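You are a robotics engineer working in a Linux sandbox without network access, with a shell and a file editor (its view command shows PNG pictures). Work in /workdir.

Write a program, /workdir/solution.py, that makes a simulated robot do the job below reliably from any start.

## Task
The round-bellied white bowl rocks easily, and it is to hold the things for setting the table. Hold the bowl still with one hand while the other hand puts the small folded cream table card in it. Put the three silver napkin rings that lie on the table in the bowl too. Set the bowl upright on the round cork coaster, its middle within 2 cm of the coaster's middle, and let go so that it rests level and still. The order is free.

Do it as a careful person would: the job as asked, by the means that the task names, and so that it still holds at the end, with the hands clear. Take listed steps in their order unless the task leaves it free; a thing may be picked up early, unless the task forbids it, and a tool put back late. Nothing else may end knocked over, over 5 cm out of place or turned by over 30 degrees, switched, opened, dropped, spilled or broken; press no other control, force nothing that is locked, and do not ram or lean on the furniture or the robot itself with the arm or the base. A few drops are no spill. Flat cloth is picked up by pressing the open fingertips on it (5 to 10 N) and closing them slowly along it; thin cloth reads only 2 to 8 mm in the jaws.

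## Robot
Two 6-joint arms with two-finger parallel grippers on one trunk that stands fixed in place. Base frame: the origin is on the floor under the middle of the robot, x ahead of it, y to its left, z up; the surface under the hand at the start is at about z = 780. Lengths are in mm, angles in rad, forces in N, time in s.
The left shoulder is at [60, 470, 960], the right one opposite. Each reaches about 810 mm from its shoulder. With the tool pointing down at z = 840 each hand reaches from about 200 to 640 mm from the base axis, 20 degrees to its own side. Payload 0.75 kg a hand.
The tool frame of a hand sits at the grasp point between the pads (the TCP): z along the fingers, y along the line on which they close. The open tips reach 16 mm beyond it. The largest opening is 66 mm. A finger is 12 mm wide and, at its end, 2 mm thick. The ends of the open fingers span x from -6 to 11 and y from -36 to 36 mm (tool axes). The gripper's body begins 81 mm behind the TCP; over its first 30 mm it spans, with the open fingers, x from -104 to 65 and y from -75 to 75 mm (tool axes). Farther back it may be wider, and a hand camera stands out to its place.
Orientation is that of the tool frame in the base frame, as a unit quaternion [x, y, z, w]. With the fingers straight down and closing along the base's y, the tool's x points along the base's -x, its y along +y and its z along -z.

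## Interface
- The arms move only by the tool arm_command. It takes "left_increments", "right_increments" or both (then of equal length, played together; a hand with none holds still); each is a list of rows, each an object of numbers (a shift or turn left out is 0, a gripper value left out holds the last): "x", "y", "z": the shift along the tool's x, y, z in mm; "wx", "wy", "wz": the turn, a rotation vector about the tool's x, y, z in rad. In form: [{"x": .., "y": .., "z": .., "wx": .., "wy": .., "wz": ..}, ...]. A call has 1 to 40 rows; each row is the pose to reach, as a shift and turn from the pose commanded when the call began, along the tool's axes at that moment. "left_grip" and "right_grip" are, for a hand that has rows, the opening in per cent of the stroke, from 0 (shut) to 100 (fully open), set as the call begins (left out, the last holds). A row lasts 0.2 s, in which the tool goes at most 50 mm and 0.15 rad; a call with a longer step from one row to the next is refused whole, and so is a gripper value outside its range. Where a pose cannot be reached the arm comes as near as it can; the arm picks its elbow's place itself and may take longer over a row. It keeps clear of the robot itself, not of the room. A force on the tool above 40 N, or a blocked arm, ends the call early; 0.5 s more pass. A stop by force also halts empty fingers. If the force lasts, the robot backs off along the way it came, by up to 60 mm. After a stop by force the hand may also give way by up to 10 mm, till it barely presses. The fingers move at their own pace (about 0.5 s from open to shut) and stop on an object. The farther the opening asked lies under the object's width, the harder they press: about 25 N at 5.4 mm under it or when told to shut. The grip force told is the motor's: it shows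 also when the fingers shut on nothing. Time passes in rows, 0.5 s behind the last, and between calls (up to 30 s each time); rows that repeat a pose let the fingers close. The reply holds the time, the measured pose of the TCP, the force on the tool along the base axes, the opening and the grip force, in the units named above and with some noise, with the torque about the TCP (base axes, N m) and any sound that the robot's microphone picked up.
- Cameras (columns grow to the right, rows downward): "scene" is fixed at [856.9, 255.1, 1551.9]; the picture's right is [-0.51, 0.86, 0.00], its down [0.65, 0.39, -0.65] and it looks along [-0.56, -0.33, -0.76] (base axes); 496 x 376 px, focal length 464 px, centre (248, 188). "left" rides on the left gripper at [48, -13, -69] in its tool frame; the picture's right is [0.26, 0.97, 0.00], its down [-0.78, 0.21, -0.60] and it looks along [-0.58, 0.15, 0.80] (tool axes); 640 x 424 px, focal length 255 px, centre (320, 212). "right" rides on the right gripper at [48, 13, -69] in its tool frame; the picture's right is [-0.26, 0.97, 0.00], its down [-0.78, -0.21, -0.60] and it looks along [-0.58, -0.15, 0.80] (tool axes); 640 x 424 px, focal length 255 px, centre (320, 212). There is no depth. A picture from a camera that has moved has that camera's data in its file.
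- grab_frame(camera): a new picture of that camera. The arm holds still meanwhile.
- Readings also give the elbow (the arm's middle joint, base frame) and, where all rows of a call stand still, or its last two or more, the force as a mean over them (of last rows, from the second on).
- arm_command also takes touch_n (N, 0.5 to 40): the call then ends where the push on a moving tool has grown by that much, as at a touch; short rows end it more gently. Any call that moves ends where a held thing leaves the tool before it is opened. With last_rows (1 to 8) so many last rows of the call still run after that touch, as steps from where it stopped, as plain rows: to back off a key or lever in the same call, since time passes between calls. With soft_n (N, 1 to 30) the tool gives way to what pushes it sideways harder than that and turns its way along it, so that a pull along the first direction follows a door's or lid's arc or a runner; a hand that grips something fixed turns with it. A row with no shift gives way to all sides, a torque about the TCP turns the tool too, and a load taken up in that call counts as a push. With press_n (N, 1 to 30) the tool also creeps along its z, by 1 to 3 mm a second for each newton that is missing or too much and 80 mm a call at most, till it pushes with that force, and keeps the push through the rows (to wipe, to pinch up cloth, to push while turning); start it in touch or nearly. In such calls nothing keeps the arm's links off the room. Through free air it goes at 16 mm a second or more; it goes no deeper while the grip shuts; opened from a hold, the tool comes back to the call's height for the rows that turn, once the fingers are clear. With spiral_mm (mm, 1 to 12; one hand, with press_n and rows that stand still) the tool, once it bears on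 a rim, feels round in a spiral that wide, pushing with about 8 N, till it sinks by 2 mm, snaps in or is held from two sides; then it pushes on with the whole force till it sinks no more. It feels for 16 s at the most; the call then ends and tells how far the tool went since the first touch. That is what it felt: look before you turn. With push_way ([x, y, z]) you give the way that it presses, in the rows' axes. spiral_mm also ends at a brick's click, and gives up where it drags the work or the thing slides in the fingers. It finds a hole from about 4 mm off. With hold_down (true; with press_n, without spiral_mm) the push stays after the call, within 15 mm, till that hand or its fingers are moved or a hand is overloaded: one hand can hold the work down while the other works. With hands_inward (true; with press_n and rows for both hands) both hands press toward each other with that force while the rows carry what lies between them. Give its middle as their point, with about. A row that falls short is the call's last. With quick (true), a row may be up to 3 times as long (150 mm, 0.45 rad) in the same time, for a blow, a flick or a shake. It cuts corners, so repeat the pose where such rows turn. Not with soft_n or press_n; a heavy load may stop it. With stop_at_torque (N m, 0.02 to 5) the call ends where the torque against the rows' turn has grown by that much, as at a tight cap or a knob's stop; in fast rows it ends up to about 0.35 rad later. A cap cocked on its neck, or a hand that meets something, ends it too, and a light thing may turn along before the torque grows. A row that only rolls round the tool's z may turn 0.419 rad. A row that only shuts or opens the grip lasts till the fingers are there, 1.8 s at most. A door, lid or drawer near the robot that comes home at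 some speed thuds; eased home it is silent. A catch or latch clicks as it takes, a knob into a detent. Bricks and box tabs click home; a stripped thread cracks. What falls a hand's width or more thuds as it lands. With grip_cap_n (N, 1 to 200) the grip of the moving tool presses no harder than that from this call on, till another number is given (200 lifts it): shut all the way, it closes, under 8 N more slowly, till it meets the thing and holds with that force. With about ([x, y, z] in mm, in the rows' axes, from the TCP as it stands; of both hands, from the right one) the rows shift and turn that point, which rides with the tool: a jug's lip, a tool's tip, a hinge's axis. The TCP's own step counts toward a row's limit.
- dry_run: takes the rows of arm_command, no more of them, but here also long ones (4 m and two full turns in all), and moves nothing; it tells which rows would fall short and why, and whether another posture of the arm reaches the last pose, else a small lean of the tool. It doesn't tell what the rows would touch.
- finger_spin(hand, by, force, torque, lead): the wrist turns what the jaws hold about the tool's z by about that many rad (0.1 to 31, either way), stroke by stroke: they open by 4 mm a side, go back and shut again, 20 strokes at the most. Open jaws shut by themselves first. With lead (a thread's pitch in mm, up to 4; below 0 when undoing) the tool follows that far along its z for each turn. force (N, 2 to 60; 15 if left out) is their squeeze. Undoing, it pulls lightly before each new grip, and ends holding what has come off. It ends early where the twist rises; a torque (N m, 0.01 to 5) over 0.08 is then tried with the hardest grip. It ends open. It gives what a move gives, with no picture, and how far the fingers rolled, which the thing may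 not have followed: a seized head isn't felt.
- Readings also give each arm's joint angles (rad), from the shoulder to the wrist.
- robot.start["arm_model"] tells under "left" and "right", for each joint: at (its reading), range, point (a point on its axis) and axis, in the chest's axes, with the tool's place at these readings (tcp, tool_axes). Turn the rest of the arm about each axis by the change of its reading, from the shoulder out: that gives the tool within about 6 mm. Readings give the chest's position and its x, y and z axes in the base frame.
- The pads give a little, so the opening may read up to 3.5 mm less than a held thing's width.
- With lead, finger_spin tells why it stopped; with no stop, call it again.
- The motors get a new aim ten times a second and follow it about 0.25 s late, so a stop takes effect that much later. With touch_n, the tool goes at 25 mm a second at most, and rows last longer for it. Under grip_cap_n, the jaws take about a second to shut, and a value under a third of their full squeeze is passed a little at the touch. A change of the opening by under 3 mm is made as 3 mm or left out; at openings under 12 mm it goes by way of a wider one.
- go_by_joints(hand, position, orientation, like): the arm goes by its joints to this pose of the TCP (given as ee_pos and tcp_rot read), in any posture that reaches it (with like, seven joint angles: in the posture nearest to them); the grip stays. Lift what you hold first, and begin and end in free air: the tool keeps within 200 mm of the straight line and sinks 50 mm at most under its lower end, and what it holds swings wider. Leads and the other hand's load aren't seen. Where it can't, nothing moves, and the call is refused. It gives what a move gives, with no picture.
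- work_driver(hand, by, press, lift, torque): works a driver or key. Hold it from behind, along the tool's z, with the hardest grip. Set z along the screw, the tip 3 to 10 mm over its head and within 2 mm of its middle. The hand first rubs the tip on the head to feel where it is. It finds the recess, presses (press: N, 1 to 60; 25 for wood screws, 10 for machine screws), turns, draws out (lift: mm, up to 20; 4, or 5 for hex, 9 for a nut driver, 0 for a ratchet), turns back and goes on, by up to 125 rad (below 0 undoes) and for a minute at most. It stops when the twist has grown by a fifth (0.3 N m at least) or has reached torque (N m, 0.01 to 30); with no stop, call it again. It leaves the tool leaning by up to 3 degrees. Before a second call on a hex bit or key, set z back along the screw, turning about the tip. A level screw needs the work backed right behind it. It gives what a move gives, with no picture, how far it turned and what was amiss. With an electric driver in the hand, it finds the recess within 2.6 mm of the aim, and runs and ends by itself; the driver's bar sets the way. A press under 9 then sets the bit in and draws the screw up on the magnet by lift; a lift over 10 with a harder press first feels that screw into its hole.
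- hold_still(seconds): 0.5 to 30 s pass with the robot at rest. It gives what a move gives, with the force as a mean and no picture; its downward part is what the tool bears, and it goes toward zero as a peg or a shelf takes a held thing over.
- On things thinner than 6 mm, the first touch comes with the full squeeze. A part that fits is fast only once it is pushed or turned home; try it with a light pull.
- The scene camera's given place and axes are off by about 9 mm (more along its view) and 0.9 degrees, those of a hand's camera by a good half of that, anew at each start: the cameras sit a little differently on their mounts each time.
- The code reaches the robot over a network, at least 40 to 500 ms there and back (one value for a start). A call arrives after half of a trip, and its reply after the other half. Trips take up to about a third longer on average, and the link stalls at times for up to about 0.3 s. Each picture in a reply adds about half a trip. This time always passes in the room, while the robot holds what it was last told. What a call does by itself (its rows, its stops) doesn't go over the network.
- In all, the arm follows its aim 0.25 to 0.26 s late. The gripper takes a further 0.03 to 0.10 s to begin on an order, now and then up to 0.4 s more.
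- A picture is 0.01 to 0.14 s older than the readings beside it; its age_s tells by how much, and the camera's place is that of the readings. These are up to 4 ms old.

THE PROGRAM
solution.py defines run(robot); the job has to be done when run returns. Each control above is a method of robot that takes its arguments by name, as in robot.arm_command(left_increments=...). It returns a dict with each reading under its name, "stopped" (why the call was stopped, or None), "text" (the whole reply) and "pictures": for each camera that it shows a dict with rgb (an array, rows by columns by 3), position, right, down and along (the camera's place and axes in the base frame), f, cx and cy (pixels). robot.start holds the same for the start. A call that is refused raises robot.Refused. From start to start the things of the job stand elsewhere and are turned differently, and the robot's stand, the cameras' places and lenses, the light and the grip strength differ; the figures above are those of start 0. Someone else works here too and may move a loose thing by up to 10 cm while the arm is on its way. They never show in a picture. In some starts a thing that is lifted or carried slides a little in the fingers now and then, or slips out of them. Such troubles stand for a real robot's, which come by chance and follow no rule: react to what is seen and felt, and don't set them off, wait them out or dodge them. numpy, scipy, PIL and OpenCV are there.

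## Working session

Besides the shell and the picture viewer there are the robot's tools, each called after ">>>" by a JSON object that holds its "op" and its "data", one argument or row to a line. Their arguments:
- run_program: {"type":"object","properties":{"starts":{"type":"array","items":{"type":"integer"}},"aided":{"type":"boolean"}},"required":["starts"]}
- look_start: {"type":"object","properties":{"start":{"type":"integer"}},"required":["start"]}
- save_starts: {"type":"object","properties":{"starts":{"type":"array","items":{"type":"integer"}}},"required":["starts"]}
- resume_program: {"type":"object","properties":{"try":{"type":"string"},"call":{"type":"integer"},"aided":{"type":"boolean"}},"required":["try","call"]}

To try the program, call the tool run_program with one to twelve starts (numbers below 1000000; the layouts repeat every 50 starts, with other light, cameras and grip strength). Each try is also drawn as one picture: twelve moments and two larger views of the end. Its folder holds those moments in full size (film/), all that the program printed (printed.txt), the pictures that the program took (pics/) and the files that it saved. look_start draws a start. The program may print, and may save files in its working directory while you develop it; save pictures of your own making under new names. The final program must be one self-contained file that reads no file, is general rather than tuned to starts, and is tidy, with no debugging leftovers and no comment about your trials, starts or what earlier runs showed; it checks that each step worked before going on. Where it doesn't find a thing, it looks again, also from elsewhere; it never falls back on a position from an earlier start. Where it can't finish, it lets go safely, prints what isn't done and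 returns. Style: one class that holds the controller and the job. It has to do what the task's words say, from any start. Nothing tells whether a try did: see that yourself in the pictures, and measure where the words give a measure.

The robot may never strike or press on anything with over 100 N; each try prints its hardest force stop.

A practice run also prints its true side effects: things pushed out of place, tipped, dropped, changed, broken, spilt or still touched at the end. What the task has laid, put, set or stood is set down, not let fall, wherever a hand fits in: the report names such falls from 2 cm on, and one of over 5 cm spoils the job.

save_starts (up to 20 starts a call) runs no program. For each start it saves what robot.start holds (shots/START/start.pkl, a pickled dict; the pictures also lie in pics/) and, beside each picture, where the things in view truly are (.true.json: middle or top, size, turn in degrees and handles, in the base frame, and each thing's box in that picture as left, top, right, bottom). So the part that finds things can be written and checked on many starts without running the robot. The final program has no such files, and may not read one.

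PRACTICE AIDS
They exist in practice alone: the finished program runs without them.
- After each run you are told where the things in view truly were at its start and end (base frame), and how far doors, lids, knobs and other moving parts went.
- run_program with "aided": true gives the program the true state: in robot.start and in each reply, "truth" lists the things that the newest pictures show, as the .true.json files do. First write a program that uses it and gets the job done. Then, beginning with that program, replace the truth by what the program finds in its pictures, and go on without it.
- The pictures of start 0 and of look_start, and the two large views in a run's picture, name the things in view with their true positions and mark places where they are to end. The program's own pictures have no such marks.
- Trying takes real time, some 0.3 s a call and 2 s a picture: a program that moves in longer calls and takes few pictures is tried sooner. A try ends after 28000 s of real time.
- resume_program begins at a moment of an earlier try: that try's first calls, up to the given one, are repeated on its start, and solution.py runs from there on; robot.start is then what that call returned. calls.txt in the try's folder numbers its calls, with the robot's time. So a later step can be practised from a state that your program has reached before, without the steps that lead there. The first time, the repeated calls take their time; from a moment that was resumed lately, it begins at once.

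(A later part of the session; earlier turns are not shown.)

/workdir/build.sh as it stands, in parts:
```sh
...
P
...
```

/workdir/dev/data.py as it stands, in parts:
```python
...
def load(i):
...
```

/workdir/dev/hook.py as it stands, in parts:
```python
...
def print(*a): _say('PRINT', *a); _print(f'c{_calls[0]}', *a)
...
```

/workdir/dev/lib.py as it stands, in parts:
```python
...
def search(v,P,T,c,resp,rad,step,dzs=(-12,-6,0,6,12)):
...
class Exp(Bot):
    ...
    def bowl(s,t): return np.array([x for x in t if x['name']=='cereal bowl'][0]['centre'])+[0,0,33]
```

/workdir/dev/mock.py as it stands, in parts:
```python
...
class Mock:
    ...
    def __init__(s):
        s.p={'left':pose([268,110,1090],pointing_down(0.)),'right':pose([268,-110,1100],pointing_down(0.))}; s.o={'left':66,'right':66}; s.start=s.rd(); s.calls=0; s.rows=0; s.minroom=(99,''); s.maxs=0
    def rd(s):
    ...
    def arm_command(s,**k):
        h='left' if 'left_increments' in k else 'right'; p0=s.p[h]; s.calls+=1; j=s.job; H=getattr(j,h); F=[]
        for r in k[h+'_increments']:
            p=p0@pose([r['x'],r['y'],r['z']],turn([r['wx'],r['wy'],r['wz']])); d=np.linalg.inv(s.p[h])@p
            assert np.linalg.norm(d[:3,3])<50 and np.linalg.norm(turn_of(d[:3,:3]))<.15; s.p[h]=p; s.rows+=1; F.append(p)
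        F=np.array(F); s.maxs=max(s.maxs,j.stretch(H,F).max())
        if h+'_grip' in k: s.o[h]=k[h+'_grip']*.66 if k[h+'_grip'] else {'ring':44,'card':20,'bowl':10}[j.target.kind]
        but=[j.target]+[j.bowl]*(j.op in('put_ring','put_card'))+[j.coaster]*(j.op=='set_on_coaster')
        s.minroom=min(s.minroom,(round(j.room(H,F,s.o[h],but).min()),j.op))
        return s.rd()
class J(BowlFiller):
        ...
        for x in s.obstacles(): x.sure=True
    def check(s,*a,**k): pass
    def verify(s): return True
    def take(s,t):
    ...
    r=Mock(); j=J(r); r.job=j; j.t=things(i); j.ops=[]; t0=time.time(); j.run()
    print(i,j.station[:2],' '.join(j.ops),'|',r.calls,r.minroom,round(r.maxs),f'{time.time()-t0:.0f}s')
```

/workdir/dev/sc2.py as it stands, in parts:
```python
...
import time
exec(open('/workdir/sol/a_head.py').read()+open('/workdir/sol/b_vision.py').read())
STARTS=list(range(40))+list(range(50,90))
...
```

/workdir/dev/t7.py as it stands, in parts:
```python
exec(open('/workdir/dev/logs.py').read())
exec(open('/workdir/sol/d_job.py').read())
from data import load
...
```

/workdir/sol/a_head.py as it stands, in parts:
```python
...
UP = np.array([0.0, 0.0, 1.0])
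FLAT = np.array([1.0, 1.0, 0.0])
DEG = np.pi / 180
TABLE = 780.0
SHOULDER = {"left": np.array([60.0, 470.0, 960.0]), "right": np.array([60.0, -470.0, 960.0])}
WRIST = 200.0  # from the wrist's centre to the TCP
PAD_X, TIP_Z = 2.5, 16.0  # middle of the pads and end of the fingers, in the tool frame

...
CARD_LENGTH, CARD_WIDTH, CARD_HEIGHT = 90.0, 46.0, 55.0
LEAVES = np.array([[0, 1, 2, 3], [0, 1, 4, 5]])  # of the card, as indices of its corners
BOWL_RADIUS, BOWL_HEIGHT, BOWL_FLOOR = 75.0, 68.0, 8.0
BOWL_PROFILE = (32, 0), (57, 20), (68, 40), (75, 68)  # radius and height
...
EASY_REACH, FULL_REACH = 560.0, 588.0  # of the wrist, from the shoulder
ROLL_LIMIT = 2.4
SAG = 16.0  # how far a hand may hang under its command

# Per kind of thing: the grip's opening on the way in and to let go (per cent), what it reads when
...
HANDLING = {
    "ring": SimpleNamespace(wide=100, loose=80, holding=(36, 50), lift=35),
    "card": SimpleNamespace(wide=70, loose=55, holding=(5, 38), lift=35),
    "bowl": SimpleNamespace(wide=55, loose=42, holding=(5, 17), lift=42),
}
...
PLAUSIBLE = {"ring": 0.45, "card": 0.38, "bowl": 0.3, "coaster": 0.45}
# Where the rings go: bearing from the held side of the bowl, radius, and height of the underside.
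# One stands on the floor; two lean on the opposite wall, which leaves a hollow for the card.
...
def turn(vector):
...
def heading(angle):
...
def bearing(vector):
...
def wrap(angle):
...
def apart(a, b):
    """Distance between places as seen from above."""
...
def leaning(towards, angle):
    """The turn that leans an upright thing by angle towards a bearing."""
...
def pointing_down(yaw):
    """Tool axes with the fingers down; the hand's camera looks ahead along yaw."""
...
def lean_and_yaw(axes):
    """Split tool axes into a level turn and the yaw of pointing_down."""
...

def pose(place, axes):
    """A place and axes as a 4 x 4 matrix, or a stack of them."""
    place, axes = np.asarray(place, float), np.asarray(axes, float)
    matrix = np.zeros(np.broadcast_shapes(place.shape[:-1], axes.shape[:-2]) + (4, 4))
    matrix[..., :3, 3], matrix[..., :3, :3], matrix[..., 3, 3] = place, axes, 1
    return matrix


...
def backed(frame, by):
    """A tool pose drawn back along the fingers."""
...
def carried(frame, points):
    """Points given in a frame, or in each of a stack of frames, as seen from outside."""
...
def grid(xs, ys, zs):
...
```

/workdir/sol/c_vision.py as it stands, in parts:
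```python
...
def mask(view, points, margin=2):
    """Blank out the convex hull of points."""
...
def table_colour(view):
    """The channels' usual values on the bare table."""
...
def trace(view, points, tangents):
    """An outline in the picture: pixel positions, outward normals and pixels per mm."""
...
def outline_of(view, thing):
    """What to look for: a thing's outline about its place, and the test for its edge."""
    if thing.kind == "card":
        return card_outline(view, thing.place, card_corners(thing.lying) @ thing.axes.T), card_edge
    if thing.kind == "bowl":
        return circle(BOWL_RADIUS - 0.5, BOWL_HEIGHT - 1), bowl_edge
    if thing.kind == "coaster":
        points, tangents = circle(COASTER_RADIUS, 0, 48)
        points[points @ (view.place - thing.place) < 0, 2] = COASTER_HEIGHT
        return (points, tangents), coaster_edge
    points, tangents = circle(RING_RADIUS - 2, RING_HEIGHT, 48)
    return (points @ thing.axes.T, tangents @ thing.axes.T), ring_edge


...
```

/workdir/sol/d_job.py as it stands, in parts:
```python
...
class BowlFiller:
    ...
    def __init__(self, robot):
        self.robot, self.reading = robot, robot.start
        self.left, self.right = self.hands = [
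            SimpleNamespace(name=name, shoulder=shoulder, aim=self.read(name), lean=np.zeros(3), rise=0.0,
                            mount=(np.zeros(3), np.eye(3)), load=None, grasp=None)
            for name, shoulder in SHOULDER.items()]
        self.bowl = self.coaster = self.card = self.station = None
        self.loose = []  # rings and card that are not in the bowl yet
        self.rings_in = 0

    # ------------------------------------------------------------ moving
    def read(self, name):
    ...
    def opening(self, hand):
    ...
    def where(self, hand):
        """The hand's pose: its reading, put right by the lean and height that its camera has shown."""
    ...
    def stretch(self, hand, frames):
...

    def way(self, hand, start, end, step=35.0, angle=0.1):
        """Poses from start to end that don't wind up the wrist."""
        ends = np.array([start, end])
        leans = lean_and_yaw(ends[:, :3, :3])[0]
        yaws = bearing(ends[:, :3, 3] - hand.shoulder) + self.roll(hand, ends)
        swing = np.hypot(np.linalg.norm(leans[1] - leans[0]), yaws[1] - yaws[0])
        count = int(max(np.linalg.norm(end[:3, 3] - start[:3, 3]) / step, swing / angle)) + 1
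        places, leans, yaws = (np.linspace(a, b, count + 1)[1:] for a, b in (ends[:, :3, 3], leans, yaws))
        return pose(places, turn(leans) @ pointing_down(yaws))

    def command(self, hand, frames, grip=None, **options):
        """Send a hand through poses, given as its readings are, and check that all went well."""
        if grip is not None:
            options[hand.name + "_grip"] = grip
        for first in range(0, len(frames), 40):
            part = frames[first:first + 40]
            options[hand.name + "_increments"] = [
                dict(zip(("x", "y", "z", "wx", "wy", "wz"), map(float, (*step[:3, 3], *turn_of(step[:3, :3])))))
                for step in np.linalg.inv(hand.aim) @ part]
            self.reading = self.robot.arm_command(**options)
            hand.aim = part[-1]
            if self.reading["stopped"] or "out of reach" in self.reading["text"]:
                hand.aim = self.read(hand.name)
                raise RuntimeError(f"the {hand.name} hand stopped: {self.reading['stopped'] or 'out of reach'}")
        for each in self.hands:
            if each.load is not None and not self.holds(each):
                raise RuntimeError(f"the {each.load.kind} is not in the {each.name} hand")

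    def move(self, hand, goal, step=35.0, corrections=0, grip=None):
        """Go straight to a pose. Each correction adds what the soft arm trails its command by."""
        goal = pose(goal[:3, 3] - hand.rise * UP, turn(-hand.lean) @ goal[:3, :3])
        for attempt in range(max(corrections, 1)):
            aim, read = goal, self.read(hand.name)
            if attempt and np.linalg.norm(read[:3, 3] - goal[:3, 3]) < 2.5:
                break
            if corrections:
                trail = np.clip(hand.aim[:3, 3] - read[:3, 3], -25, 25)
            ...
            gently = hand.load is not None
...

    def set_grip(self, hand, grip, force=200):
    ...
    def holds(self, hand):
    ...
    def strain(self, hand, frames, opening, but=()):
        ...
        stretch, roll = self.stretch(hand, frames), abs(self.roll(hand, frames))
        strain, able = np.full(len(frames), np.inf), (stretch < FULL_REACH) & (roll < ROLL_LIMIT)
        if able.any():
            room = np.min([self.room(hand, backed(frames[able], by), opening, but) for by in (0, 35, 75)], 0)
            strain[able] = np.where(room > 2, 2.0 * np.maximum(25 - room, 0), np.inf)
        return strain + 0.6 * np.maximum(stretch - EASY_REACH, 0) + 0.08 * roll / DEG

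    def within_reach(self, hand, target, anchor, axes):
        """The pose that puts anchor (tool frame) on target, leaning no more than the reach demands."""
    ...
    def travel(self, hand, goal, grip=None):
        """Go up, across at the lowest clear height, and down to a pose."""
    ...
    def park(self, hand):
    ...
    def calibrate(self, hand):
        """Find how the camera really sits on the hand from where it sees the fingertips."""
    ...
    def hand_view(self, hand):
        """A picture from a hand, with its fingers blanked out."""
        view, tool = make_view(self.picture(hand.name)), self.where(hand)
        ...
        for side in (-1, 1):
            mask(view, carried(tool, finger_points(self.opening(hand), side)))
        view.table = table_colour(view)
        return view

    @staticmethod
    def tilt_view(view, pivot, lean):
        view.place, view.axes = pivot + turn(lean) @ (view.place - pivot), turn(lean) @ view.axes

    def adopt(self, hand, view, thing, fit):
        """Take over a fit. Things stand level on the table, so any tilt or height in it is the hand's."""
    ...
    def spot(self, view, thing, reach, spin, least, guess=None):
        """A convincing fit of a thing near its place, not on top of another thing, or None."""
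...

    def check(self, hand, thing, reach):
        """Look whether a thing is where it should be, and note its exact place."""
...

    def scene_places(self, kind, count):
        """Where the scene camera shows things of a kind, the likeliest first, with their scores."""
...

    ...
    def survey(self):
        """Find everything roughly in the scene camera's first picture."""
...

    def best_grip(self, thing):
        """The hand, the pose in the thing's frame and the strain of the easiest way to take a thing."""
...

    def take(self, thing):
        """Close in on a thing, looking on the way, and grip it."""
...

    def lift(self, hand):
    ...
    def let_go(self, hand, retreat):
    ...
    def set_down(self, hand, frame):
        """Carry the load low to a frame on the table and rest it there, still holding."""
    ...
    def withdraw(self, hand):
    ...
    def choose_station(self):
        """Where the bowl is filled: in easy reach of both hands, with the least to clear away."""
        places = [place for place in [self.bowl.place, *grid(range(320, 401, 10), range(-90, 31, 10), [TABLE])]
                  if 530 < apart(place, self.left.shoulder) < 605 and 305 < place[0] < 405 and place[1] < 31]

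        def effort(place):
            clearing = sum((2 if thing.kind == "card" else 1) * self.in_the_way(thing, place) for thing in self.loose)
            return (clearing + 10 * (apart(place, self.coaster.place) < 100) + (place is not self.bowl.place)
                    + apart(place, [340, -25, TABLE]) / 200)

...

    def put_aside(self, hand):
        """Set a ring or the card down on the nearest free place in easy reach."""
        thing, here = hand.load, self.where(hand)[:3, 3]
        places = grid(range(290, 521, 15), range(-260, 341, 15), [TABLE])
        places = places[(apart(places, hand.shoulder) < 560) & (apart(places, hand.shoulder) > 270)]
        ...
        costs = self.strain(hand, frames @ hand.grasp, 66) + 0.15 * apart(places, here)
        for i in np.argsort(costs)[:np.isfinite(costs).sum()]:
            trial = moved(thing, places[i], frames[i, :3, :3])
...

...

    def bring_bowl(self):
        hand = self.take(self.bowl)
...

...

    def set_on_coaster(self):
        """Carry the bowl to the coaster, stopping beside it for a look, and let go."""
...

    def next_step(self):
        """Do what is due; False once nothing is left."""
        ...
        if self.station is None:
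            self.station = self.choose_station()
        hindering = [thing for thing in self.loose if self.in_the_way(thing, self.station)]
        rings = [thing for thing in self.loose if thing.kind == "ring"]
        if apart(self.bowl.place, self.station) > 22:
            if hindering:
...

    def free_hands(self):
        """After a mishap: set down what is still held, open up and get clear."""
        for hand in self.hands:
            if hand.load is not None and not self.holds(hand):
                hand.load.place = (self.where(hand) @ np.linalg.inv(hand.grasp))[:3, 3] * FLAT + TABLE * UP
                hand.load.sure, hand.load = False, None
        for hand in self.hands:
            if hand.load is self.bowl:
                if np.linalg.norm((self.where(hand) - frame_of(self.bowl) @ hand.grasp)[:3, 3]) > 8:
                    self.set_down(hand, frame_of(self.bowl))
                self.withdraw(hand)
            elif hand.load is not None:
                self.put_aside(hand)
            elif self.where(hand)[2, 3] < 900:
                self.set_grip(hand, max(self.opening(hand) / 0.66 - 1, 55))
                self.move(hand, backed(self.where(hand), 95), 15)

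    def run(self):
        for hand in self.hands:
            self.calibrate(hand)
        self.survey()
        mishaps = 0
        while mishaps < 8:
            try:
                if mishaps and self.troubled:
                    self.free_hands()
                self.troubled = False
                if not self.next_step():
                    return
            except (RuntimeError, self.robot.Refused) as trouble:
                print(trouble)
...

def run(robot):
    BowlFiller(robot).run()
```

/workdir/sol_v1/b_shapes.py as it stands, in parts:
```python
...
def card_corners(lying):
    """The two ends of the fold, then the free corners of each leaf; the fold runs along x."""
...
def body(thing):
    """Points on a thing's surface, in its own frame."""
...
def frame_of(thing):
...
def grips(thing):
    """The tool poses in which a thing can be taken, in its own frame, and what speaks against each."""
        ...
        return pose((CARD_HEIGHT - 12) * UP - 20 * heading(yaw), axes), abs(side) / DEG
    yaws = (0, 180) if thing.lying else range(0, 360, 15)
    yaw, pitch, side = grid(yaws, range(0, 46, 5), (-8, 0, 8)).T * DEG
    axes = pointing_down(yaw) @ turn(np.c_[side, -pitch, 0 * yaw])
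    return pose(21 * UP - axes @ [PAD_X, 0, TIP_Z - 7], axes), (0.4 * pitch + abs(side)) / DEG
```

```bash
cd /workdir
grep -A9 "PRINT" runs/021_start14/trace.txt | cut -c1-120; grep -A12 -m1 "PRINT the left hand st" runs/021_start12/trace.txt | grep seek | cut -c1-120; python - <<'E'
import glob,re
# opening changes while a thing is held
for d in sorted(glob.glob('runs/02[01]_*')):
    out=[];o=None
    for l in open(d+'/trace.txt'):
        if re.search(r' lift (left|right)',l): h=l.split()[-1][0]; o=last[h]
        elif 'let_go' in l or 'PRINT' in l: o=None
        m=re.search(r'cmd (\w) .*? o ([\d.]+)',l)
        if m:
            last=globals().setdefault('last',{}); last[m[1]]=float(m[2])
            if o is not None and m[1]==h and abs(float(m[2])-o)>1.0: out.append(f"c{l[8:11].strip()}:{o}>{m[2]}"); o=float(m[2])
    print(d[5:],*out)
E
```

```text
  98.9 c 64 PRINT the ring is not in the left hand
  98.9 c 64 free_hands
  98.9 c 65       cmd l 5 [481. 295. 842.] o 36.8 F [-0.  1. -8.]
 100.7 c 66       cmd l 7 [485. 293. 919.] o 36.8 F [-1. -1. -8.]
 102.8 c 66 find ring[476. 298.]
 102.8 c 66 look_round ring[476. 298.]
 102.8 c 67       cmd l 4 [441. 313. 981.] o 65.7 F [18. -7.  2.]
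 104.2 c 68     seek #19 ring 135 q0.82 s1.00 [478. 302. 782.] d [2. 4. 2.] tilt [ 0. -0.] 0.5s
 104.2 c 68 put_ring ring[479. 302.]
 104.2 c 68 take ring[479. 302.]
  86.3 c 52     seek #15 ring 135 q0.80 s1.00 [393. 136. 781.] d [-9. -7.  1.] tilt [ 0. -0.] 0.4s
  90.3 c 55     seek #16 ring 35 q0.82 s1.00 [392. 136. 779.] d [-2.  0. -1.] tilt [-0. -0.] 0.0s
020_start0
020_start1
020_start2
020_start3 c44:9.9>8.8 c284:9.6>3.1
021_start10 c101:26.4>25.1
021_start11 c145:10.1>0.0
021_start12 c48:44.6>0.0 c130:25.2>0.0
021_start13 c104:21.8>0.0
021_start14 c64:44.5>35.7
021_start17
021_start4
021_start5 c133:17.6>19.2
021_start6 c340:22.4>0.0
021_start7 c32:17.1>0.0 c184:9.8>0.0 c197:10.1>0.0
021_start8
021_start9 c42:19.7>20.8 c361:19.1>20.2
```

```bash
cd /workdir; for s in 6 7 10 11 8 14 17 5 9 12 13; do echo == $s; grep -A4 "TRUE before ring" runs/021_start$s/trace.txt | grep TRUE | sed 's/.*TRUE //;s/bowl \[[^]]*\]//;s/before ring/B/;s/after/A/;s/ring//g;s/  */ /g;s/\.//g' | paste - - | tail -2; done
```

```text
== 6
B tilt 0 [ -6 -10 802]t0 [-25 25 837]t2	A tilt 0 [ -6 -10 802]t0 [ 1 20 813]t75
B tilt 0 [ 29 29 849]t10 [ -6 -10 802]t0 [ 1 20 813]t76	A tilt 0 [ 29 16 824]t72 [ -6 -10 802]t0 [ -4 19 813]t72
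== 7
B tilt 0 [-24 24 835]t1 [ -0 -10 802]t0	A tilt 0 [-13 22 814]t54 [ 1 -11 802]t0
B tilt 0 [ 26 23 841]t3 [-16 21 815]t52 [ 1 -11 802]t0	A tilt 0 [ 29 18 824]t18 [-23 15 815]t54 [ -0 -13 802]t0
== 10
B tilt 0 [-26 25 828]t2 [ 1 -11 802]t0	A tilt 0 [-26 24 820]t25 [ 3 -12 802]t0
B tilt 0 [ 32 26 845]t15 [-26 24 820]t25 [ 3 -12 802]t0	A tilt 0 [ 20 16 815]t57 [-26 23 820]t26 [ 3 -12 802]t0
== 11
B tilt 0 [-27 24 836]t7 [ -4 -9 802]t0	A tilt 0 [ -8 22 814]t62 [ -2 -10 802]t0
B tilt 0 [ 30 22 849]t22 [ -8 22 814]t62 [ -2 -10 802]t0	A tilt 0 [ 32 16 821]t36 [-18 19 815]t60 [ -6 -10 802]t0
== 8
B tilt 0 [-24 27 835]t4 [ 0 -8 802]t0	A tilt 0 [-18 17 815]t59 [ 1 -9 802]t0
B tilt 0 [-18 17 815]t59 [ 1 -9 802]t0 [ 29 24 843]t18	A tilt 0 [-21 14 815]t58 [ -1 -12 802]t0 [ 27 23 821]t28
== 14
B tilt 0 [-25 27 835]t3 [ -4 -11 802]t0	A tilt 0 [ -8 21 814]t69 [ -4 -11 802]t0
B tilt 0 [-12 18 814]t71 [ 27 20 840]t16 [ -4 -11 802]t0	A tilt 0 [-16 16 815]t68 [ 31 16 821]t28 [ -5 -11 802]t0
== 17
B tilt 0 [-25 25 835]t2 [ -3 -11 802]t0	A tilt 0 [-16 20 815]t59 [ -3 -11 802]t0
B tilt 0 [ 28 25 838]t15 [-16 20 815]t59 [ -3 -11 802]t0	A tilt 0 [ 30 19 822]t23 [-16 20 815]t58 [ -3 -11 802]t0
== 5
B tilt 0 [ -5 -11 802]t0 [-24 25 838]t7	A tilt 0 [ -4 -12 802]t0 [ 3 22 814]t66
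B tilt 0 [ 27 29 853]t3 [ -4 -12 802]t0 [ 3 22 814]t66	A tilt 0 [ 27 21 825]t69 [ -5 -11 802]t0 [ -5 20 813]t74
== 9
B tilt 0 [-27 25 835]t3 [ -1 -10 802]t0	A tilt 0 [-10 21 814]t63 [ -1 -10 802]t0
B tilt 0 [-10 21 814]t63 [ 28 24 843]t18 [ -1 -10 802]t0	A tilt 0 [-18 18 815]t59 [ 30 19 822]t25 [ -2 -12 802]t0
== 12
B tilt 0 [-26 26 834]t5 [ -5 -11 802]t0	A tilt 0 [ -8 21 814]t65 [ -4 -11 802]t0
B tilt 0 [-13 19 814]t66 [ 29 21 836]t7 [ -5 -11 802]t0	A tilt 0 [-21 18 816]t57 [ 29 17 820]t30 [ -8 -10 802]t0
== 13
B tilt 0 [ 5 -8 802]t0 [-28 23 837]t9	A tilt 0 [ 6 -8 802]t0 [-17 17 814]t56
B tilt 0 [ 27 25 842]t21 [ 6 -8 802]t0 [-17 17 814]t56	A tilt 0 [ 27 21 825]t21 [ 5 -8 802]t0 [-23 14 815]t51
```

```bash
cd /workdir; cp -r sol sol_v2; cat > dev/ed.py <<'E'
A,B,C,D='sol/a_head.py','sol/b_shapes.py','sol/c_vision.py','sol/d_job.py'
def sub(f,a,b):
    s=open(f).read(); assert s.count(a)==1,(f,a,s.count(a)); open(f,'w').write(s.replace(a,b))
def between(f,a,b,new):
    s=open(f).read(); assert s.count(a)==1,(f,a,s.count(a)); i=s.index(a); j=s.index(b,i+1) if b else len(s); open(f,'w').write(s[:i]+new+s[j:])
E
python - <<'E'
exec(open('dev/ed.py').read())
sub(A,'''WRIST = 200.0  # from the wrist's centre to the TCP
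''','''ARM, WRIST = 606.0, 200.0  # from the shoulder to the wrist's centre when stretched, and on to the TCP
''')
sub(A,'''ROLL_LIMIT = 2.4
''','''ROLL_LIMIT = 2.4
LEAST_BEND = 0.28  # of the wrist, which can't pass through straight
''')
sub(A,'holding=(5, 38)','holding=(9, 34)')
between(A,'# Where the rings go','\n\n# -----','''# One ring stands on the bowl's floor; two lean on the opposite wall, which leaves a hollow for the
# card. Bearing from the held side of the bowl, the ring's middle, its inward lean and the slack in that.
RING_SLOTS = (SimpleNamespace(side=-90 * DEG, radius=11, height=25, lean=0.0, slack=19 * DEG),
              SimpleNamespace(side=40 * DEG, radius=35, height=45, lean=22 * DEG, slack=12 * DEG),
              SimpleNamespace(side=136 * DEG, radius=35, height=45, lean=22 * DEG, slack=12 * DEG))
# The card's way in under the holding hand, from the bowl's foot: towards that hand, across and up.
CARD_WAY = (-130, 50, 122), (-78, 15, 138), (-52, 0, 128), (-30, -12, 113), (-8, -12, 92), (0, -12, 76)
''')
sub(A,'''def pose(place, axes):''','''def pitched(angle):
    """The turn, in its own axes, that points a tool further ahead."""
    return turn(np.multiply.outer(angle, [0.0, -1.0, 0.0]))


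def pose(place, axes):''')
sub(A,'BOWL_RADIUS, BOWL_HEIGHT, BOWL_FLOOR = 75.0, 68.0, 8.0','BOWL_RADIUS, BOWL_HEIGHT = 75.0, 68.0')
between(B,'''    if thing.kind == "card":
        yaw, side''','    yaws = (0, 180) if','''    if thing.kind == "card":  # squarely across the fold, or the wedge slips out
        yaws = np.array([0, np.pi])
        return pose((CARD_HEIGHT - 12) * UP - 20 * heading(yaws), pointing_down(yaws) @ pitched(20 * DEG)), 0 * yaws
''')
sub(B,'(0.4 * pitch + abs(side))','(0.2 * pitch + abs(side))')

sub(D,'''        self.rings_in = 0
''','''        self.slots = list(RING_SLOTS)  # those still free
        self.setbacks = 0  # mishaps since the last step that worked
        self.random = np.random.default_rng(0)
''')
sub(D,'''    def way(self''','''    def bend(self, hand, frames):
        """The sine of the angle by which the fingers point below the forearm."""
        wrist = backed(frames, WRIST)[..., :3, 3] - hand.shoulder
        slope = (np.arctan2(wrist[..., 2], apart(wrist, 0))
                 - np.arccos(np.minimum(self.stretch(hand, frames) / ARM, 1)))[..., None]
        return (frames[..., :3, 2] * (np.sin(slope) * heading(bearing(wrist)) - np.cos(slope) * UP)).sum(-1)

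    def way(self''')
between(D,'''            hand.aim = part[-1]
''','''    def move(self''','''            hand.aim = part[-1]
            trouble = self.reading["stopped"] or ("out of reach" if "out of reach" in self.reading["text"] else None)
            if trouble:
                hand.aim = self.read(hand.name)
            for each in self.hands:
                thing = each.load
                if thing is not None and (not self.holds(each) or each is hand and "left the tool" in str(trouble)):
                    thing.place = (self.where(each) @ np.linalg.inv(each.grasp))[:3, 3] * FLAT + TABLE * UP
                    thing.sure, each.load = False, None
                    raise RuntimeError(f"the {thing.kind} slipped out of the {each.name} hand")
            if trouble:
                raise RuntimeError(f"the {hand.name} hand stopped: {trouble}")

''')
sub(D,'''        strain, able = np.full(len(frames), np.inf), (stretch < FULL_REACH) & (roll < ROLL_LIMIT)
''','''        able = (stretch < FULL_REACH) & (roll < ROLL_LIMIT) & (self.bend(hand, frames) > LEAST_BEND)
        strain = np.full(len(frames), np.inf)
''')
sub(D,'''        return strain + 0.6 *''','''        strain += self.random.uniform(0, 6 * self.setbacks, len(frames))  # after a mishap, try another way
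        return strain + 0.6 *''')
between(D,'    def check(self','    def scene_places','''    def sight(self, hand, thing, reach):
        """Look whether a thing is within reach of where it should be, and note its exact place."""
        view = self.hand_view(hand)
        spin = 10 * DEG * (thing.kind == "card" or thing.lying)
        fit = self.spot(view, thing, reach, spin, 0.4 if thing.kind in ("ring", "card") else 0.18)
        if fit is not None:
            self.adopt(hand, view, thing, fit)
        return fit is not None

    def check(self, hand, thing, reach):
        if not self.sight(hand, thing, reach):
            thing.sure = False
            raise RuntimeError(f"the {thing.kind} is not where it was")

''')
sub(D,'with its fingers blanked out','with its fingers and its load blanked out')
sub(D,'''        view.table = table_colour(view)
        return view
''','''        view.table = table_colour(view)
        if hand.load is not None:
            for part in card_corners(hand.load.lying)[LEAVES] if hand.load is self.card else [body(hand.load)]:
                mask(view, carried(tool @ np.linalg.inv(hand.grasp), part), 4)
        return view
''')
between(D,'    def best_grip','    def take(self','''    def ring_drop(self, hand, grasp):
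        """The best free slot for a ring in this grasp: the slot, the tool's axes and the lean that is amiss."""
        pitch, options = np.arcsin(-grasp[2, 0]), []
        for slot in self.slots[:1] if len(self.slots) == len(RING_SLOTS) else self.slots:
            side = slot.side + bearing(self.bowl.axes[:, 0])
            inward = abs(wrap(side - bearing(self.bowl.place - hand.shoulder))) > 80 * DEG
            wanted = pitch - slot.lean if inward else pitch + slot.lean
            used = np.clip(wanted, 0, slot.lean)
            options.append((slot, pointing_down(side + np.pi * inward) @ pitched(used), abs(wanted - used)))
        return min(options, key=lambda option: option[2])

    def best_grip(self, thing):
        """The hand, the pose in the thing's frame and the strain of the easiest way to take a thing."""
        frames, dislike = grips(thing)
        if thing is self.bowl and len(self.slots) < len(RING_SLOTS):  # keep away from the leaning rings
            sides = bearing(frames[:, :3, 3]) / DEG
            dislike = np.where((sides < 5) & (sides > -155), abs(sides), np.inf)
        options = []
        for hand in {"bowl": [self.right], "card": [self.left]}.get(thing.kind, self.hands):
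            costs = dislike + self.strain(hand, frame_of(thing) @ frames, HANDLING[thing.kind].wide * 0.66, [thing])
            for i in np.flatnonzero(np.isfinite(costs)) if thing.kind == "ring" else ():
                slot, _, amiss = self.ring_drop(hand, frames[i])
                costs[i] += 0.5 * min(amiss, slot.slack) / DEG + 25 * (amiss > slot.slack)
            options.append((hand, frames[costs.argmin()], costs.min()))
        return min(options, key=lambda option: option[2])

''')
between(D,'        places = [place for place in [self.bowl.place','        def effort','''        places = [place for place in [self.bowl.place, *grid(range(350, 401, 10), range(-70, 31, 10), [TABLE])]
                  if 530 < apart(place, self.left.shoulder) < 600 and 340 < place[0] < 405 and place[1] < 31]

''')
sub(D,'apart(place, [340, -25, TABLE]) / 200','apart(place, [360, -15, TABLE]) / 200')
between(D,'        places = grid(range(290, 521, 15)','        for i in np.argsort(costs)','''        places = grid(range(320, 561, 15), range(-260, 341, 15), [TABLE])
        yaws = bearing(places - hand.shoulder) - lean_and_yaw(hand.grasp[:3, :3])[1]
        frames = pose(places, turn(np.outer(yaws, UP)))
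        costs = (self.strain(hand, frames @ hand.grasp, 66) + 0.15 * apart(places, here)
                 + np.maximum(apart(places, hand.shoulder) - 555, 0))
''')
between(D,'    def bring_bowl','    def set_on_coaster','''    def held_side(self, place):
        """Where the right hand holds the bowl at a station: about opposite the left hand's way in."""
        return bearing(place - self.left.shoulder) - 12 * DEG

    def bring_bowl(self):
        hand = self.take(self.bowl)
        self.lift(hand)
        empty = len(self.slots) == len(RING_SLOTS)
        yaw = self.held_side(self.station) - empty * bearing(hand.grasp[:3, 3])
        self.set_down(hand, pose(self.station, turn(yaw * UP)))
        self.withdraw(hand)

    def put_ring(self, ring):
        """Take a ring and lower it into a slot in the bowl, or first bring it nearer if it can't lean right."""
        hand = self.take(ring)
        self.lift(hand)
        slot, axes, amiss = self.ring_drop(hand, hand.grasp)
        if amiss > slot.slack + 3 * DEG:
            return self.put_aside(hand)
        outward = slot.radius * heading(slot.side + bearing(self.bowl.axes[:, 0]))
        middle = carried(np.linalg.inv(hand.grasp), body(ring)).mean(0)
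        axes = self.within_reach(hand, self.bowl.place + outward + 100 * UP, middle, axes)[:3, :3]

        def over_slot(height):
            return pose(self.bowl.place + outward + height * UP - axes @ middle, axes)

        self.travel(hand, over_slot(BOWL_HEIGHT + 62))
        self.move(hand, over_slot(BOWL_HEIGHT + 45), 12)
        self.check(hand, self.bowl, 35)
        self.move(hand, over_slot(BOWL_HEIGHT + 12), 10, 1)
        self.check(hand, self.bowl, 15)
        self.move(hand, over_slot(slot.height + 25 * amiss + 9 * ring.lying), 7, 2)
        self.loose = [thing for thing in self.loose if thing is not ring]
        self.slots.remove(slot)
        self.let_go(hand, 115 * UP - 0.4 * outward)

    def put_card(self):
        """The right hand holds the bowl while the left one lays the card in, rolled onto its side."""
        self.take(self.bowl)
        hand = self.take(self.card)
        self.lift(hand)
        side = bearing(self.bowl.axes[:, 0])
        axes = leaning(side + np.pi / 2, 50 * DEG) @ pointing_down(side) @ pitched(20 * DEG)
        middle = carried(np.linalg.inv(hand.grasp), [CARD_HEIGHT / 2 * UP])[0]

        def on_the_way(step):
            return pose(self.bowl.place + turn(side * UP) @ CARD_WAY[step] - axes @ middle, axes)

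        self.travel(hand, on_the_way(0))
        sighted = False
        for step in range(1, len(CARD_WAY)):
            if step == 3 and not sighted:
                raise RuntimeError("the bowl can't be seen past the card")
            self.move(hand, on_the_way(step), 12, step > 1)
            if step <= 3:
                sighted |= self.sight(hand, self.bowl, 15 if sighted else 40)
        self.loose = [thing for thing in self.loose if thing is not self.card]
        self.let_go(hand, -110 * axes[:, 2])
        self.park(hand)

''')
sub(D,'''            self.station = self.choose_station()
''','''            self.station = self.choose_station()
        if len(self.slots) == len(RING_SLOTS):
            self.bowl.axes = turn(self.held_side(self.station) * UP)
''')
between(D,'    def free_hands','\n\ndef run(robot)','''    def free_hands(self):
        """After a mishap: get clear, and put what is still held back where it came from."""
        for hand in self.hands:
            here = self.where(hand)
            if hand.load is None and here[2, 3] < 930:
                self.set_grip(hand, max(self.opening(hand) / 0.66 - 1, 55))
                self.move(hand, backed(here, 95), 15)
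            elif hand.load is not None:
                if hand.load is not self.bowl and apart(here[:3, 3], self.bowl.place) < BOWL_RADIUS:
                    self.move(hand, backed(here, 70), 15)
                home = frame_of(hand.load)
                if np.linalg.norm((here - home @ hand.grasp)[:3, 3]) > 8:
                    self.set_down(hand, home)
                self.withdraw(hand)

    def run(self):
        for hand in self.hands:
            self.calibrate(hand)
        self.survey()
        while self.setbacks < 6:
            try:
                if self.setbacks:
                    self.free_hands()
                if not self.next_step():
                    return
                self.setbacks = 0
            except (RuntimeError, self.robot.Refused) as trouble:
                print(trouble)
                self.setbacks += 1
''')
s=open('dev/mock.py').read()
s=s.replace("    def check(s,*a,**k): pass\n","    def sight(s,*a,**k): return True\n").replace("s.maxs=0","s.maxs=0; s.minb=(9,'')").replace("s.maxs=max(s.maxs,j.stretch(H,F).max())","s.maxs=max(s.maxs,j.stretch(H,F).max()); s.minb=min(s.minb,(round(float(j.bend(H,F).min()),2),j.op[:8]))")
s=s.replace("[j.coaster]*(j.op=='set_on_coaster')","[j.coaster,j.bowl]*(j.op=='set_on_coaster')").replace("round(s.maxs)","").replace("round(r.maxs),f'{time.time()-t0:.0f}s'","round(r.maxs),*r.minb").replace("r.minroom,","r.minroom[0],r.minroom[1][:8],")
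open('dev/mock.py','w').write(s)
E
python dev/mock.py "range(40)" | cut -c1-110
```

```text
0 [360. -20.] cL40> bR3 rL0 rL6 rL7 bR4 cL0 | 94 6 clear_aw 585 0.46 put_asid
1 [360. -40.] bR4 rL2 rL0 rL21 bR4 cL9 | 83 15 set_on_c 589 0.58 put_card
2 [360. -20.] bR1 rL0 rL1 rL5 bR4 cL9 | 82 24 set_on_c 585 0.57 put_card
3 [360. -20.] rR14> bR1 rR0 rL1 rL5 bR4 cL35 | 95 23 put_asid 586 0.45 put_asid
4 [360. -20.] bR2 rL0 rL0 rL11 bR4 cL8 | 84 -6 set_on_c 571 0.35 put_ring
5 [360. -20.] cL3> bR0 rL0 rL6 rR8 bR4 cL0 | 96 27 put_ring 586 0.4 put_ring
6 [360. -20.] cL5> bR0 rL0 rL1 rR8 bR4 cL0 | 96 25 put_ring 571 0.53 put_asid
7 [360. -20.] cL9> bR0 rL3 rL5 rL10 bR4 cL0 | 94 21 put_asid 573 0.27 put_ring
8 [350. -40.] cL3> bR1 rL0 rL11 rR18 bR5 cL0 | 95 27 put_ring 577 0.44 put_ring
9 [360. -20.] cL7> bR0 rL0 rL11 rL29 bR4 cL0 | 95 20 put_ring 587 0.5 put_asid
10 [360. -20.] bR3 rL4 rL10 rL34 bR4 cL5 | 82 13 put_ring 584 0.57 put_card
11 [360. -20.] cL7> bR0 rL0 rL0 rL11 bR4 cL0 | 94 25 put_ring 571 0.4 put_asid
12 [350. -20.] cL9> bR1 rL0 rL5 rR18 bR5 cL0 | 96 29 put_asid 583 0.55 put_asid
13 [360. -20.] rL2> bR1 rL0 rL1 rL9 bR4 cL19 | 96 17 put_card 585 0.51 put_card
14 [360. -20.] cL20> bR0 rL0 rL1 rL12 bR4 cL0 | 94 14 clear_aw 585 0.38 put_asid
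15 [360. -20.] rR7> cL8> bR0 rR0 rL0 rL16 bR4 cL0 | 108 18 put_asid 585 0.37 put_asid
16 [360. -20.] bR0 rL0 rL0 rL29 bR4 cL4 | 83 14 put_ring 574 0.4 put_ring
17 [350. -50.] bR0 rL0 rL0 rL5 bR5 cL9 | 82 19 put_card 582 0.51 put_card
18 [360. -20.] cL6> bR0 rL0 rL1 rL13 bR4 cL0 | 95 24 put_ring 586 0.5 put_asid
19 [360. -20.] bR0 rL0 rL3 rL7 bR4 cL9 | 82 24 put_ring 584 0.57 put_card
20 [390. -30.] bR0 rL0 rL0 rL7 bR4 cL6 | 81 22 put_card 587 0.43 put_card
21 [360. -20.] cL3> bR0 rL1 rL3 rL25 bR4 cL0 | 96 19 put_ring 580 0.34 put_ring
22 [360. -40.] bR0 rL0 rL0 rL5 bR4 cL5 | 81 28 put_ring 586 0.49 put_ring
23 [360. -20.] bR0 rL0 rL0 rL18 bR4 cL6 | 82 25 put_ring 571 0.47 put_ring
24 [360. -20.] cL3> bR1 rL5 rL6 rL47> rR10 bR4 cL0 | 105 9 put_asid 585 0.24 put_asid
25 [360. -20.] cL6> bR3 rL0 rL5 rR16 bR4 cL0 | 96 26 put_ring 585 0.45 put_ring
26 [360. -20.] cL1> bR0 rL0 rL2 rL8 bR4 cL0 | 94 27 put_ring 577 0.38 put_asid
27 [350. -50.] bR0 rL0 rL3 rL10 bR5 cL3 | 82 28 put_ring 585 0.42 put_ring
28 [360. -20.] bR4 rL0 rL9 rL41> rL37> rL11 bR4 cL1 | 106 14 put_ring 580 0.29 put_asid
29 [360. -20.] cL3> rR11> bR3 rR0 rL0 rL5 bR4 cL0 | 108 31 put_ring 585 0.4 put_ring
30 [360. -20.] bR2 rL0 rL5 rL44> rL37> rL33 bR4 cL3 | 104 19 put_ring 586 0.29 put_asid
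31 [360. -20.] bR0 rL0 rL0 rL10 bR4 cL9 | 82 22 put_card 586 0.47 put_card
32 [360. -20.] bR3 rL0 rL3 rL5 bR4 cL5 | 82 27 put_ring 586 0.57 put_card
33 [360. -20.] cL0> rR11> bR4 rR0 rL0 rL10 bR4 cL0 | 105 26 put_ring 585 0.38 put_asid
34 [360. -20.] cL3> bR0 rL3 rL5 rL45> rL37> rL0 bR4 cL5 | 116 20 put_asid 586 0.29 put_asid
35 [360. -20.] cL2> bR0 rL0 rL5 rL6 bR4 cL0 | 96 25 put_ring 584 0.35 put_asid
36 [360. -20.] cL45> bR0 rL1 rL3 rL5 bR4 cL5 | 94 4 clear_aw 585 0.39 put_asid
37 [360. -20.] rL0> cL21> bR1 rL1 rL4 rL5 bR4 cL0 | 107 15 clear_aw 586 0.32 put_asid
38 [360. -20.] bR0 rL10 rL5 rR32 bR4 cL4 | 82 24 put_ring 586 0.56 put_card
39 [350. -50.] cL5> bR0 rL1 rL6 rL15 bR5 cL0 | 94 23 clear_aw 582 0.42 put_asid
```

```bash
cd /workdir; ./build.sh; cat > dev/falls.sh <<'E'
#!/bin/bash
# falls.sh RUNGLOB : per release, the things that moved
python - "$1" <<'P'
import glob,re,sys,numpy as np
for d in sorted(glob.glob('/workdir/runs/'+sys.argv[1]),key=lambda d:int(d.split('start')[-1])):
    L=[l for l in open(d+'/trace.txt') if 'TRUE' in l]; out=[]
    P=lambda l:[(k,np.array([float(x) for x in v.split()]),t) for k,v,t in re.findall(r'(ring|card)\[([^\]]*)\]t(\d+)',l)]
    for a,b in zip(L[::2],L[1::2]):
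        kind=a.split('before ')[1][:4]
        if kind=='bowl': continue
        A=[x for x in P(a) if x[0]==kind]; B=[x for x in P(b) if x[0]==kind]
        if not A or not B: out.append(kind[0]+'?'); continue
        n=max(A,key=lambda x:x[1][2]); m=min(B,key=lambda x:np.linalg.norm(x[1][:2]-n[1][:2]))
        out.append(f"{kind[0]}({n[1][0]:.0f},{n[1][1]:.0f},{n[1][2]-780:.0f})t{n[2]}>{m[1][2]-780:.0f}t{m[2]}"+''.join(f' B{t}' for t in re.findall(r'tilt (\d+)',a+b) if int(t)>1))
    print(d.split('start')[-1],*out)
P
E
chmod +x dev/falls.sh
```

```text
(no output)
```

>>> {"op": "run_program", "data": {
  "starts": [4,6,9,13,28,15,16,18],
  "aided": true
}}

```text
start 4: the program ran to its end; ended at 362 s after 226 calls; force stops 0; side effects: bowl is still touched; picture: runs/024_start4/film.png
truly, at the start (base frame, mm): cereal bowl middle [496.0, -108.0, 814.0], turned -152.0 degrees; table card middle [329.0, 149.0, 808.0], turned 178.0 degrees; bowl top [496.0, -108.0, 788.0], turned -152.0 degrees; napkin ring middle [616.0, 60.0, 794.0], turned 172.0 degrees; napkin ring middle [343.0, 271.0, 794.0], turned 176.0 degrees; napkin ring middle [431.0, 256.0, 794.0], turned -145.0 degrees; coaster top [572.0, -281.0, 786.0], turned -171.0 degrees
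truly, at the end (base frame, mm): cereal bowl middle [566.0, -153.0, 829.0], turned 157.0 degrees; table card middle [561.0, -140.0, 854.0], turned 34.0 degrees; bowl top [564.0, -156.0, 804.0], turned 157.0 degrees; napkin ring middle [603.0, -157.0, 835.0], turned 35.0 degrees; napkin ring middle [564.0, -188.0, 839.0], turned 120.0 degrees; napkin ring middle [559.0, -144.0, 817.0], turned -155.0 degrees; coaster top [572.0, -281.0, 786.0], turned -171.0 degrees; coaster middle [572.0, -281.0, 783.0], turned -171.0 degrees; brown carved bookend middle [796.0, -273.0, 878.0], turned 0.0 degrees; thin coverless book middle [793.0, -139.0, 865.0], turned 0.0 degrees; glue-stained coverless book middle [791.0, -110.0, 860.0], turned 0.0 degrees; tall coverless book middle [793.0, -78.0, 864.0], turned 0.0 degrees; short pale coverless book middle [793.0, -49.0, 854.0], turned 0.0 degrees; short tan coverless book middle [792.0, -16.0, 853.0], turned 0.0 degrees; dark carved bookend middle [789.0, 124.0, 878.0], turned -180.0 degrees; blue pumpkin candle middle [942.0, -258.0, 820.0], turned 0.0 degrees
c126 the coaster is not where it was
c146 the coaster is not where it was
c166 the coaster is not where it was
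c186 the coaster is not where it was
c206 the coaster is not where it was
c226 the coaster is not where it was

start 6: the program ran to its end; ended at 220 s after 157 calls; force stops 0; side effects: none; picture: runs/024_start6/film.png
truly, at the start (base frame, mm): cereal bowl middle [347.0, -179.0, 814.0], turned 60.0 degrees; table card middle [398.0, 19.0, 808.0], turned -178.0 degrees; bowl top [347.0, -179.0, 788.0], turned 60.0 degrees; napkin ring middle [523.0, -107.0, 794.0], turned -57.0 degrees; napkin ring middle [332.0, 155.0, 794.0], turned 97.0 degrees; napkin ring middle [406.0, 209.0, 794.0], turned 99.0 degrees; coaster top [295.0, -368.0, 786.0], turned -62.0 degrees; coaster middle [295.0, -368.0, 783.0], turned -62.0 degrees; dark carved bookend middle [739.0, 74.0, 878.0], turned -180.0 degrees
truly, at the end (base frame, mm): cereal bowl middle [292.0, -363.0, 820.0], turned 21.0 degrees; table card middle [279.0, -366.0, 845.0], turned 99.0 degrees; napkin ring middle [308.0, -340.0, 822.0], turned -58.0 degrees; napkin ring middle [282.0, -357.0, 808.0], turned 155.0 degrees; napkin ring middle [314.0, -389.0, 825.0], turned 90.0 degrees; coaster top [295.0, -368.0, 786.0], turned -62.0 degrees; coaster middle [295.0, -368.0, 783.0], turned -62.0 degrees
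c48 the ring is not where it was

start 9: the program ran to its end; ended at 315 s after 170 calls; force stops 0; side effects: none; picture: runs/024_start9/film.png
truly, at the start (base frame, mm): cereal bowl middle [433.0, -160.0, 814.0], turned -68.0 degrees; table card middle [300.0, 4.0, 808.0], turned 31.0 degrees; bowl top [433.0, -160.0, 788.0], turned -68.0 degrees; napkin ring middle [518.0, 33.0, 794.0], turned 50.0 degrees; napkin ring middle [264.0, 97.0, 794.0], turned -12.0 degrees; napkin ring middle [353.0, 227.0, 794.0], turned 175.0 degrees; coaster top [361.0, -495.0, 786.0], turned 75.0 degrees
truly, at the end (base frame, mm): cereal bowl middle [361.0, -496.0, 820.0], turned -95.0 degrees; table card middle [348.0, -500.0, 845.0], turned 102.0 degrees; bowl top [361.0, -496.0, 794.0], turned -95.0 degrees; napkin ring middle [382.0, -469.0, 828.0], turned 17.0 degrees; napkin ring middle [387.0, -519.0, 827.0], turned 128.0 degrees; napkin ring middle [347.0, -497.0, 810.0], turned -132.0 degrees
truly, parts that move: lighter gas slider slides from 0 (shut) to 12 (open) mm: 0 at the start, 0 to 0 on the way, 0 at the end

start 13: the program ran to its end; ended at 231 s after 149 calls; force stops 0; side effects: none; picture: runs/024_start13/film.png
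truly, at the start (base frame, mm): cereal bowl middle [460.0, -106.0, 814.0], turned 32.0 degrees; table card middle [259.0, 84.0, 808.0], turned 79.0 degrees; bowl top [460.0, -106.0, 788.0], turned 32.0 degrees; napkin ring middle [340.0, 47.0, 794.0], turned 112.0 degrees; napkin ring middle [387.0, 157.0, 794.0], turned -59.0 degrees; napkin ring middle [486.0, 156.0, 794.0], turned -101.0 degrees; coaster top [440.0, -339.0, 786.0], turned 51.0 degrees; coaster middle [440.0, -339.0, 783.0], turned 51.0 degrees
truly, at the end (base frame, mm): cereal bowl middle [441.0, -336.0, 820.0], turned 22.0 degrees; table card middle [429.0, -341.0, 846.0], turned 113.0 degrees; napkin ring middle [449.0, -310.0, 821.0], turned 107.0 degrees; napkin ring middle [429.0, -338.0, 808.0], turned 26.0 degrees; napkin ring middle [472.0, -352.0, 826.0], turned -101.0 degrees; coaster middle [440.0, -339.0, 783.0], turned 51.0 degrees; medium white pumpkin middle [645.0, 415.0, 833.0], turned -172.0 degrees; shed antler middle [591.0, 712.0, 861.0], turned 84.0 degrees
truly, parts that move: lighter gas slider slides from 0 (shut) to 12 (open) mm: 0 at the start, 0 to 0 on the way, 0 at the end

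start 28: the program ran to its end; ended at 331 s after 174 calls; force stops 0; side effects: none; picture: runs/024_start28/film.png
truly, at the start (base frame, mm): cereal bowl middle [535.0, -47.0, 814.0], turned -33.0 degrees; table card middle [393.0, 214.0, 808.0], turned 132.0 degrees; bowl top [535.0, -47.0, 788.0], turned -33.0 degrees; napkin ring middle [622.0, 113.0, 794.0], turned 86.0 degrees; napkin ring middle [302.0, 298.0, 794.0], turned 84.0 degrees; napkin ring middle [626.0, 232.0, 794.0], turned 79.0 degrees; coaster top [525.0, -283.0, 786.0], turned 17.0 degrees; coaster middle [525.0, -283.0, 783.0], turned 17.0 degrees
truly, at the end (base frame, mm): cereal bowl middle [528.0, -284.0, 820.0], turned -56.0 degrees; table card middle [516.0, -282.0, 845.0], turned 78.0 degrees; bowl top [528.0, -284.0, 794.0], turned -56.0 degrees; napkin ring middle [548.0, -314.0, 827.0], turned 160.0 degrees; napkin ring middle [516.0, -283.0, 808.0], turned 99.0 degrees; napkin ring middle [557.0, -264.0, 827.0], turned -65.0 degrees; coaster top [525.0, -283.0, 786.0], turned 17.0 degrees; coaster middle [525.0, -283.0, 783.0], turned 17.0 degrees; medium white pumpkin middle [695.0, 465.0, 833.0], turned -172.0 degrees
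truly, parts that move: lighter trigger slides from 0 (shut) to 9 (open) mm: -0 at the start, -0 to -0 on the way, -0 at the end
c23 the bowl slipped out of the right hand

start 15: the program ran to its end; ended at 266 s after 154 calls; force stops 0; side effects: none; picture: runs/024_start15/film.png
truly, at the start (base frame, mm): cereal bowl middle [460.0, -270.0, 814.0], turned -98.0 degrees; table card middle [286.0, 40.0, 808.0], turned -158.0 degrees; bowl top [460.0, -270.0, 788.0], turned -98.0 degrees; napkin ring middle [514.0, -113.0, 794.0], turned 106.0 degrees; napkin ring middle [271.0, 195.0, 794.0], turned 81.0 degrees; napkin ring middle [455.0, 131.0, 794.0], turned -42.0 degrees; coaster top [367.0, -443.0, 786.0], turned 68.0 degrees; coaster middle [367.0, -443.0, 783.0], turned 68.0 degrees; dark carved bookend middle [739.0, 74.0, 878.0], turned -180.0 degrees; short tan coverless book middle [742.0, -66.0, 853.0], turned 0.0 degrees; short pale coverless book middle [743.0, -99.0, 854.0], turned 0.0 degrees
truly, at the end (base frame, mm): cereal bowl middle [371.0, -441.0, 820.0], turned -109.0 degrees; table card middle [360.0, -442.0, 845.0], turned -80.0 degrees; napkin ring middle [397.0, -463.0, 825.0], turned -169.0 degrees; napkin ring middle [385.0, -416.0, 821.0], turned 112.0 degrees; napkin ring middle [360.0, -437.0, 808.0], turned 8.0 degrees; coaster middle [367.0, -443.0, 783.0], turned 68.0 degrees
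truly, parts that move: lighter gas slider slides from 0 (shut) to 12 (open) mm: 0 at the start, 0 to 0 on the way, 0 at the end

start 16: the program ran to its end; ended at 210 s after 149 calls; force stops 0; side effects: none; picture: runs/024_start16/film.png
truly, at the start (base frame, mm): cereal bowl middle [389.0, -67.0, 814.0], turned 73.0 degrees; table card middle [462.0, 94.0, 808.0], turned 92.0 degrees; bowl top [389.0, -67.0, 788.0], turned 73.0 degrees; napkin ring middle [588.0, 137.0, 794.0], turned -14.0 degrees; napkin ring middle [375.0, 312.0, 794.0], turned 157.0 degrees; napkin ring middle [387.0, 161.0, 794.0], turned -77.0 degrees; coaster top [456.0, -401.0, 786.0], turned 66.0 degrees
truly, at the end (base frame, mm): cereal bowl middle [459.0, -399.0, 820.0], turned 53.0 degrees; table card middle [446.0, -400.0, 846.0], turned 101.0 degrees; bowl top [459.0, -399.0, 794.0], turned 53.0 degrees; napkin ring middle [467.0, -373.0, 821.0], turned -61.0 degrees; napkin ring middle [488.0, -418.0, 826.0], turned 169.0 degrees; napkin ring middle [447.0, -398.0, 808.0], turned -10.0 degrees; coaster top [456.0, -400.0, 786.0], turned 66.0 degrees; coaster middle [456.0, -400.0, 783.0], turned 66.0 degrees; medium white pumpkin middle [695.0, 415.0, 833.0], turned -172.0 degrees

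start 18: the program ran to its end; ended at 358 s after 197 calls; force stops 0; side effects: none; picture: runs/024_start18/film.png
truly, at the start (base frame, mm): cereal bowl middle [380.0, -118.0, 814.0], turned -65.0 degrees; table card middle [395.0, 88.0, 808.0], turned -153.0 degrees; bowl top [380.0, -118.0, 788.0], turned -65.0 degrees; napkin ring middle [547.0, 33.0, 794.0], turned 22.0 degrees; napkin ring middle [403.0, 263.0, 794.0], turned 110.0 degrees; napkin ring middle [486.0, 286.0, 794.0], turned -28.0 degrees; coaster top [376.0, -364.0, 786.0], turned -13.0 degrees; medium white pumpkin middle [645.0, 415.0, 833.0], turned -172.0 degrees; coaster middle [376.0, -364.0, 783.0], turned -13.0 degrees; dark carved bookend middle [739.0, 124.0, 878.0], turned -180.0 degrees
truly, at the end (base frame, mm): cereal bowl middle [376.0, -361.0, 820.0], turned -85.0 degrees; table card middle [365.0, -366.0, 845.0], turned 114.0 degrees; napkin ring middle [391.0, -329.0, 829.0], turned -42.0 degrees; napkin ring middle [365.0, -364.0, 808.0], turned 156.0 degrees; napkin ring middle [408.0, -376.0, 827.0], turned -26.0 degrees; coaster middle [376.0, -364.0, 783.0], turned -13.0 degrees; medium white pumpkin middle [645.0, 415.0, 833.0], turned -172.0 degrees; shed antler middle [591.0, 712.0, 861.0], turned 84.0 degrees
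c129 the card slipped out of the left hand
```

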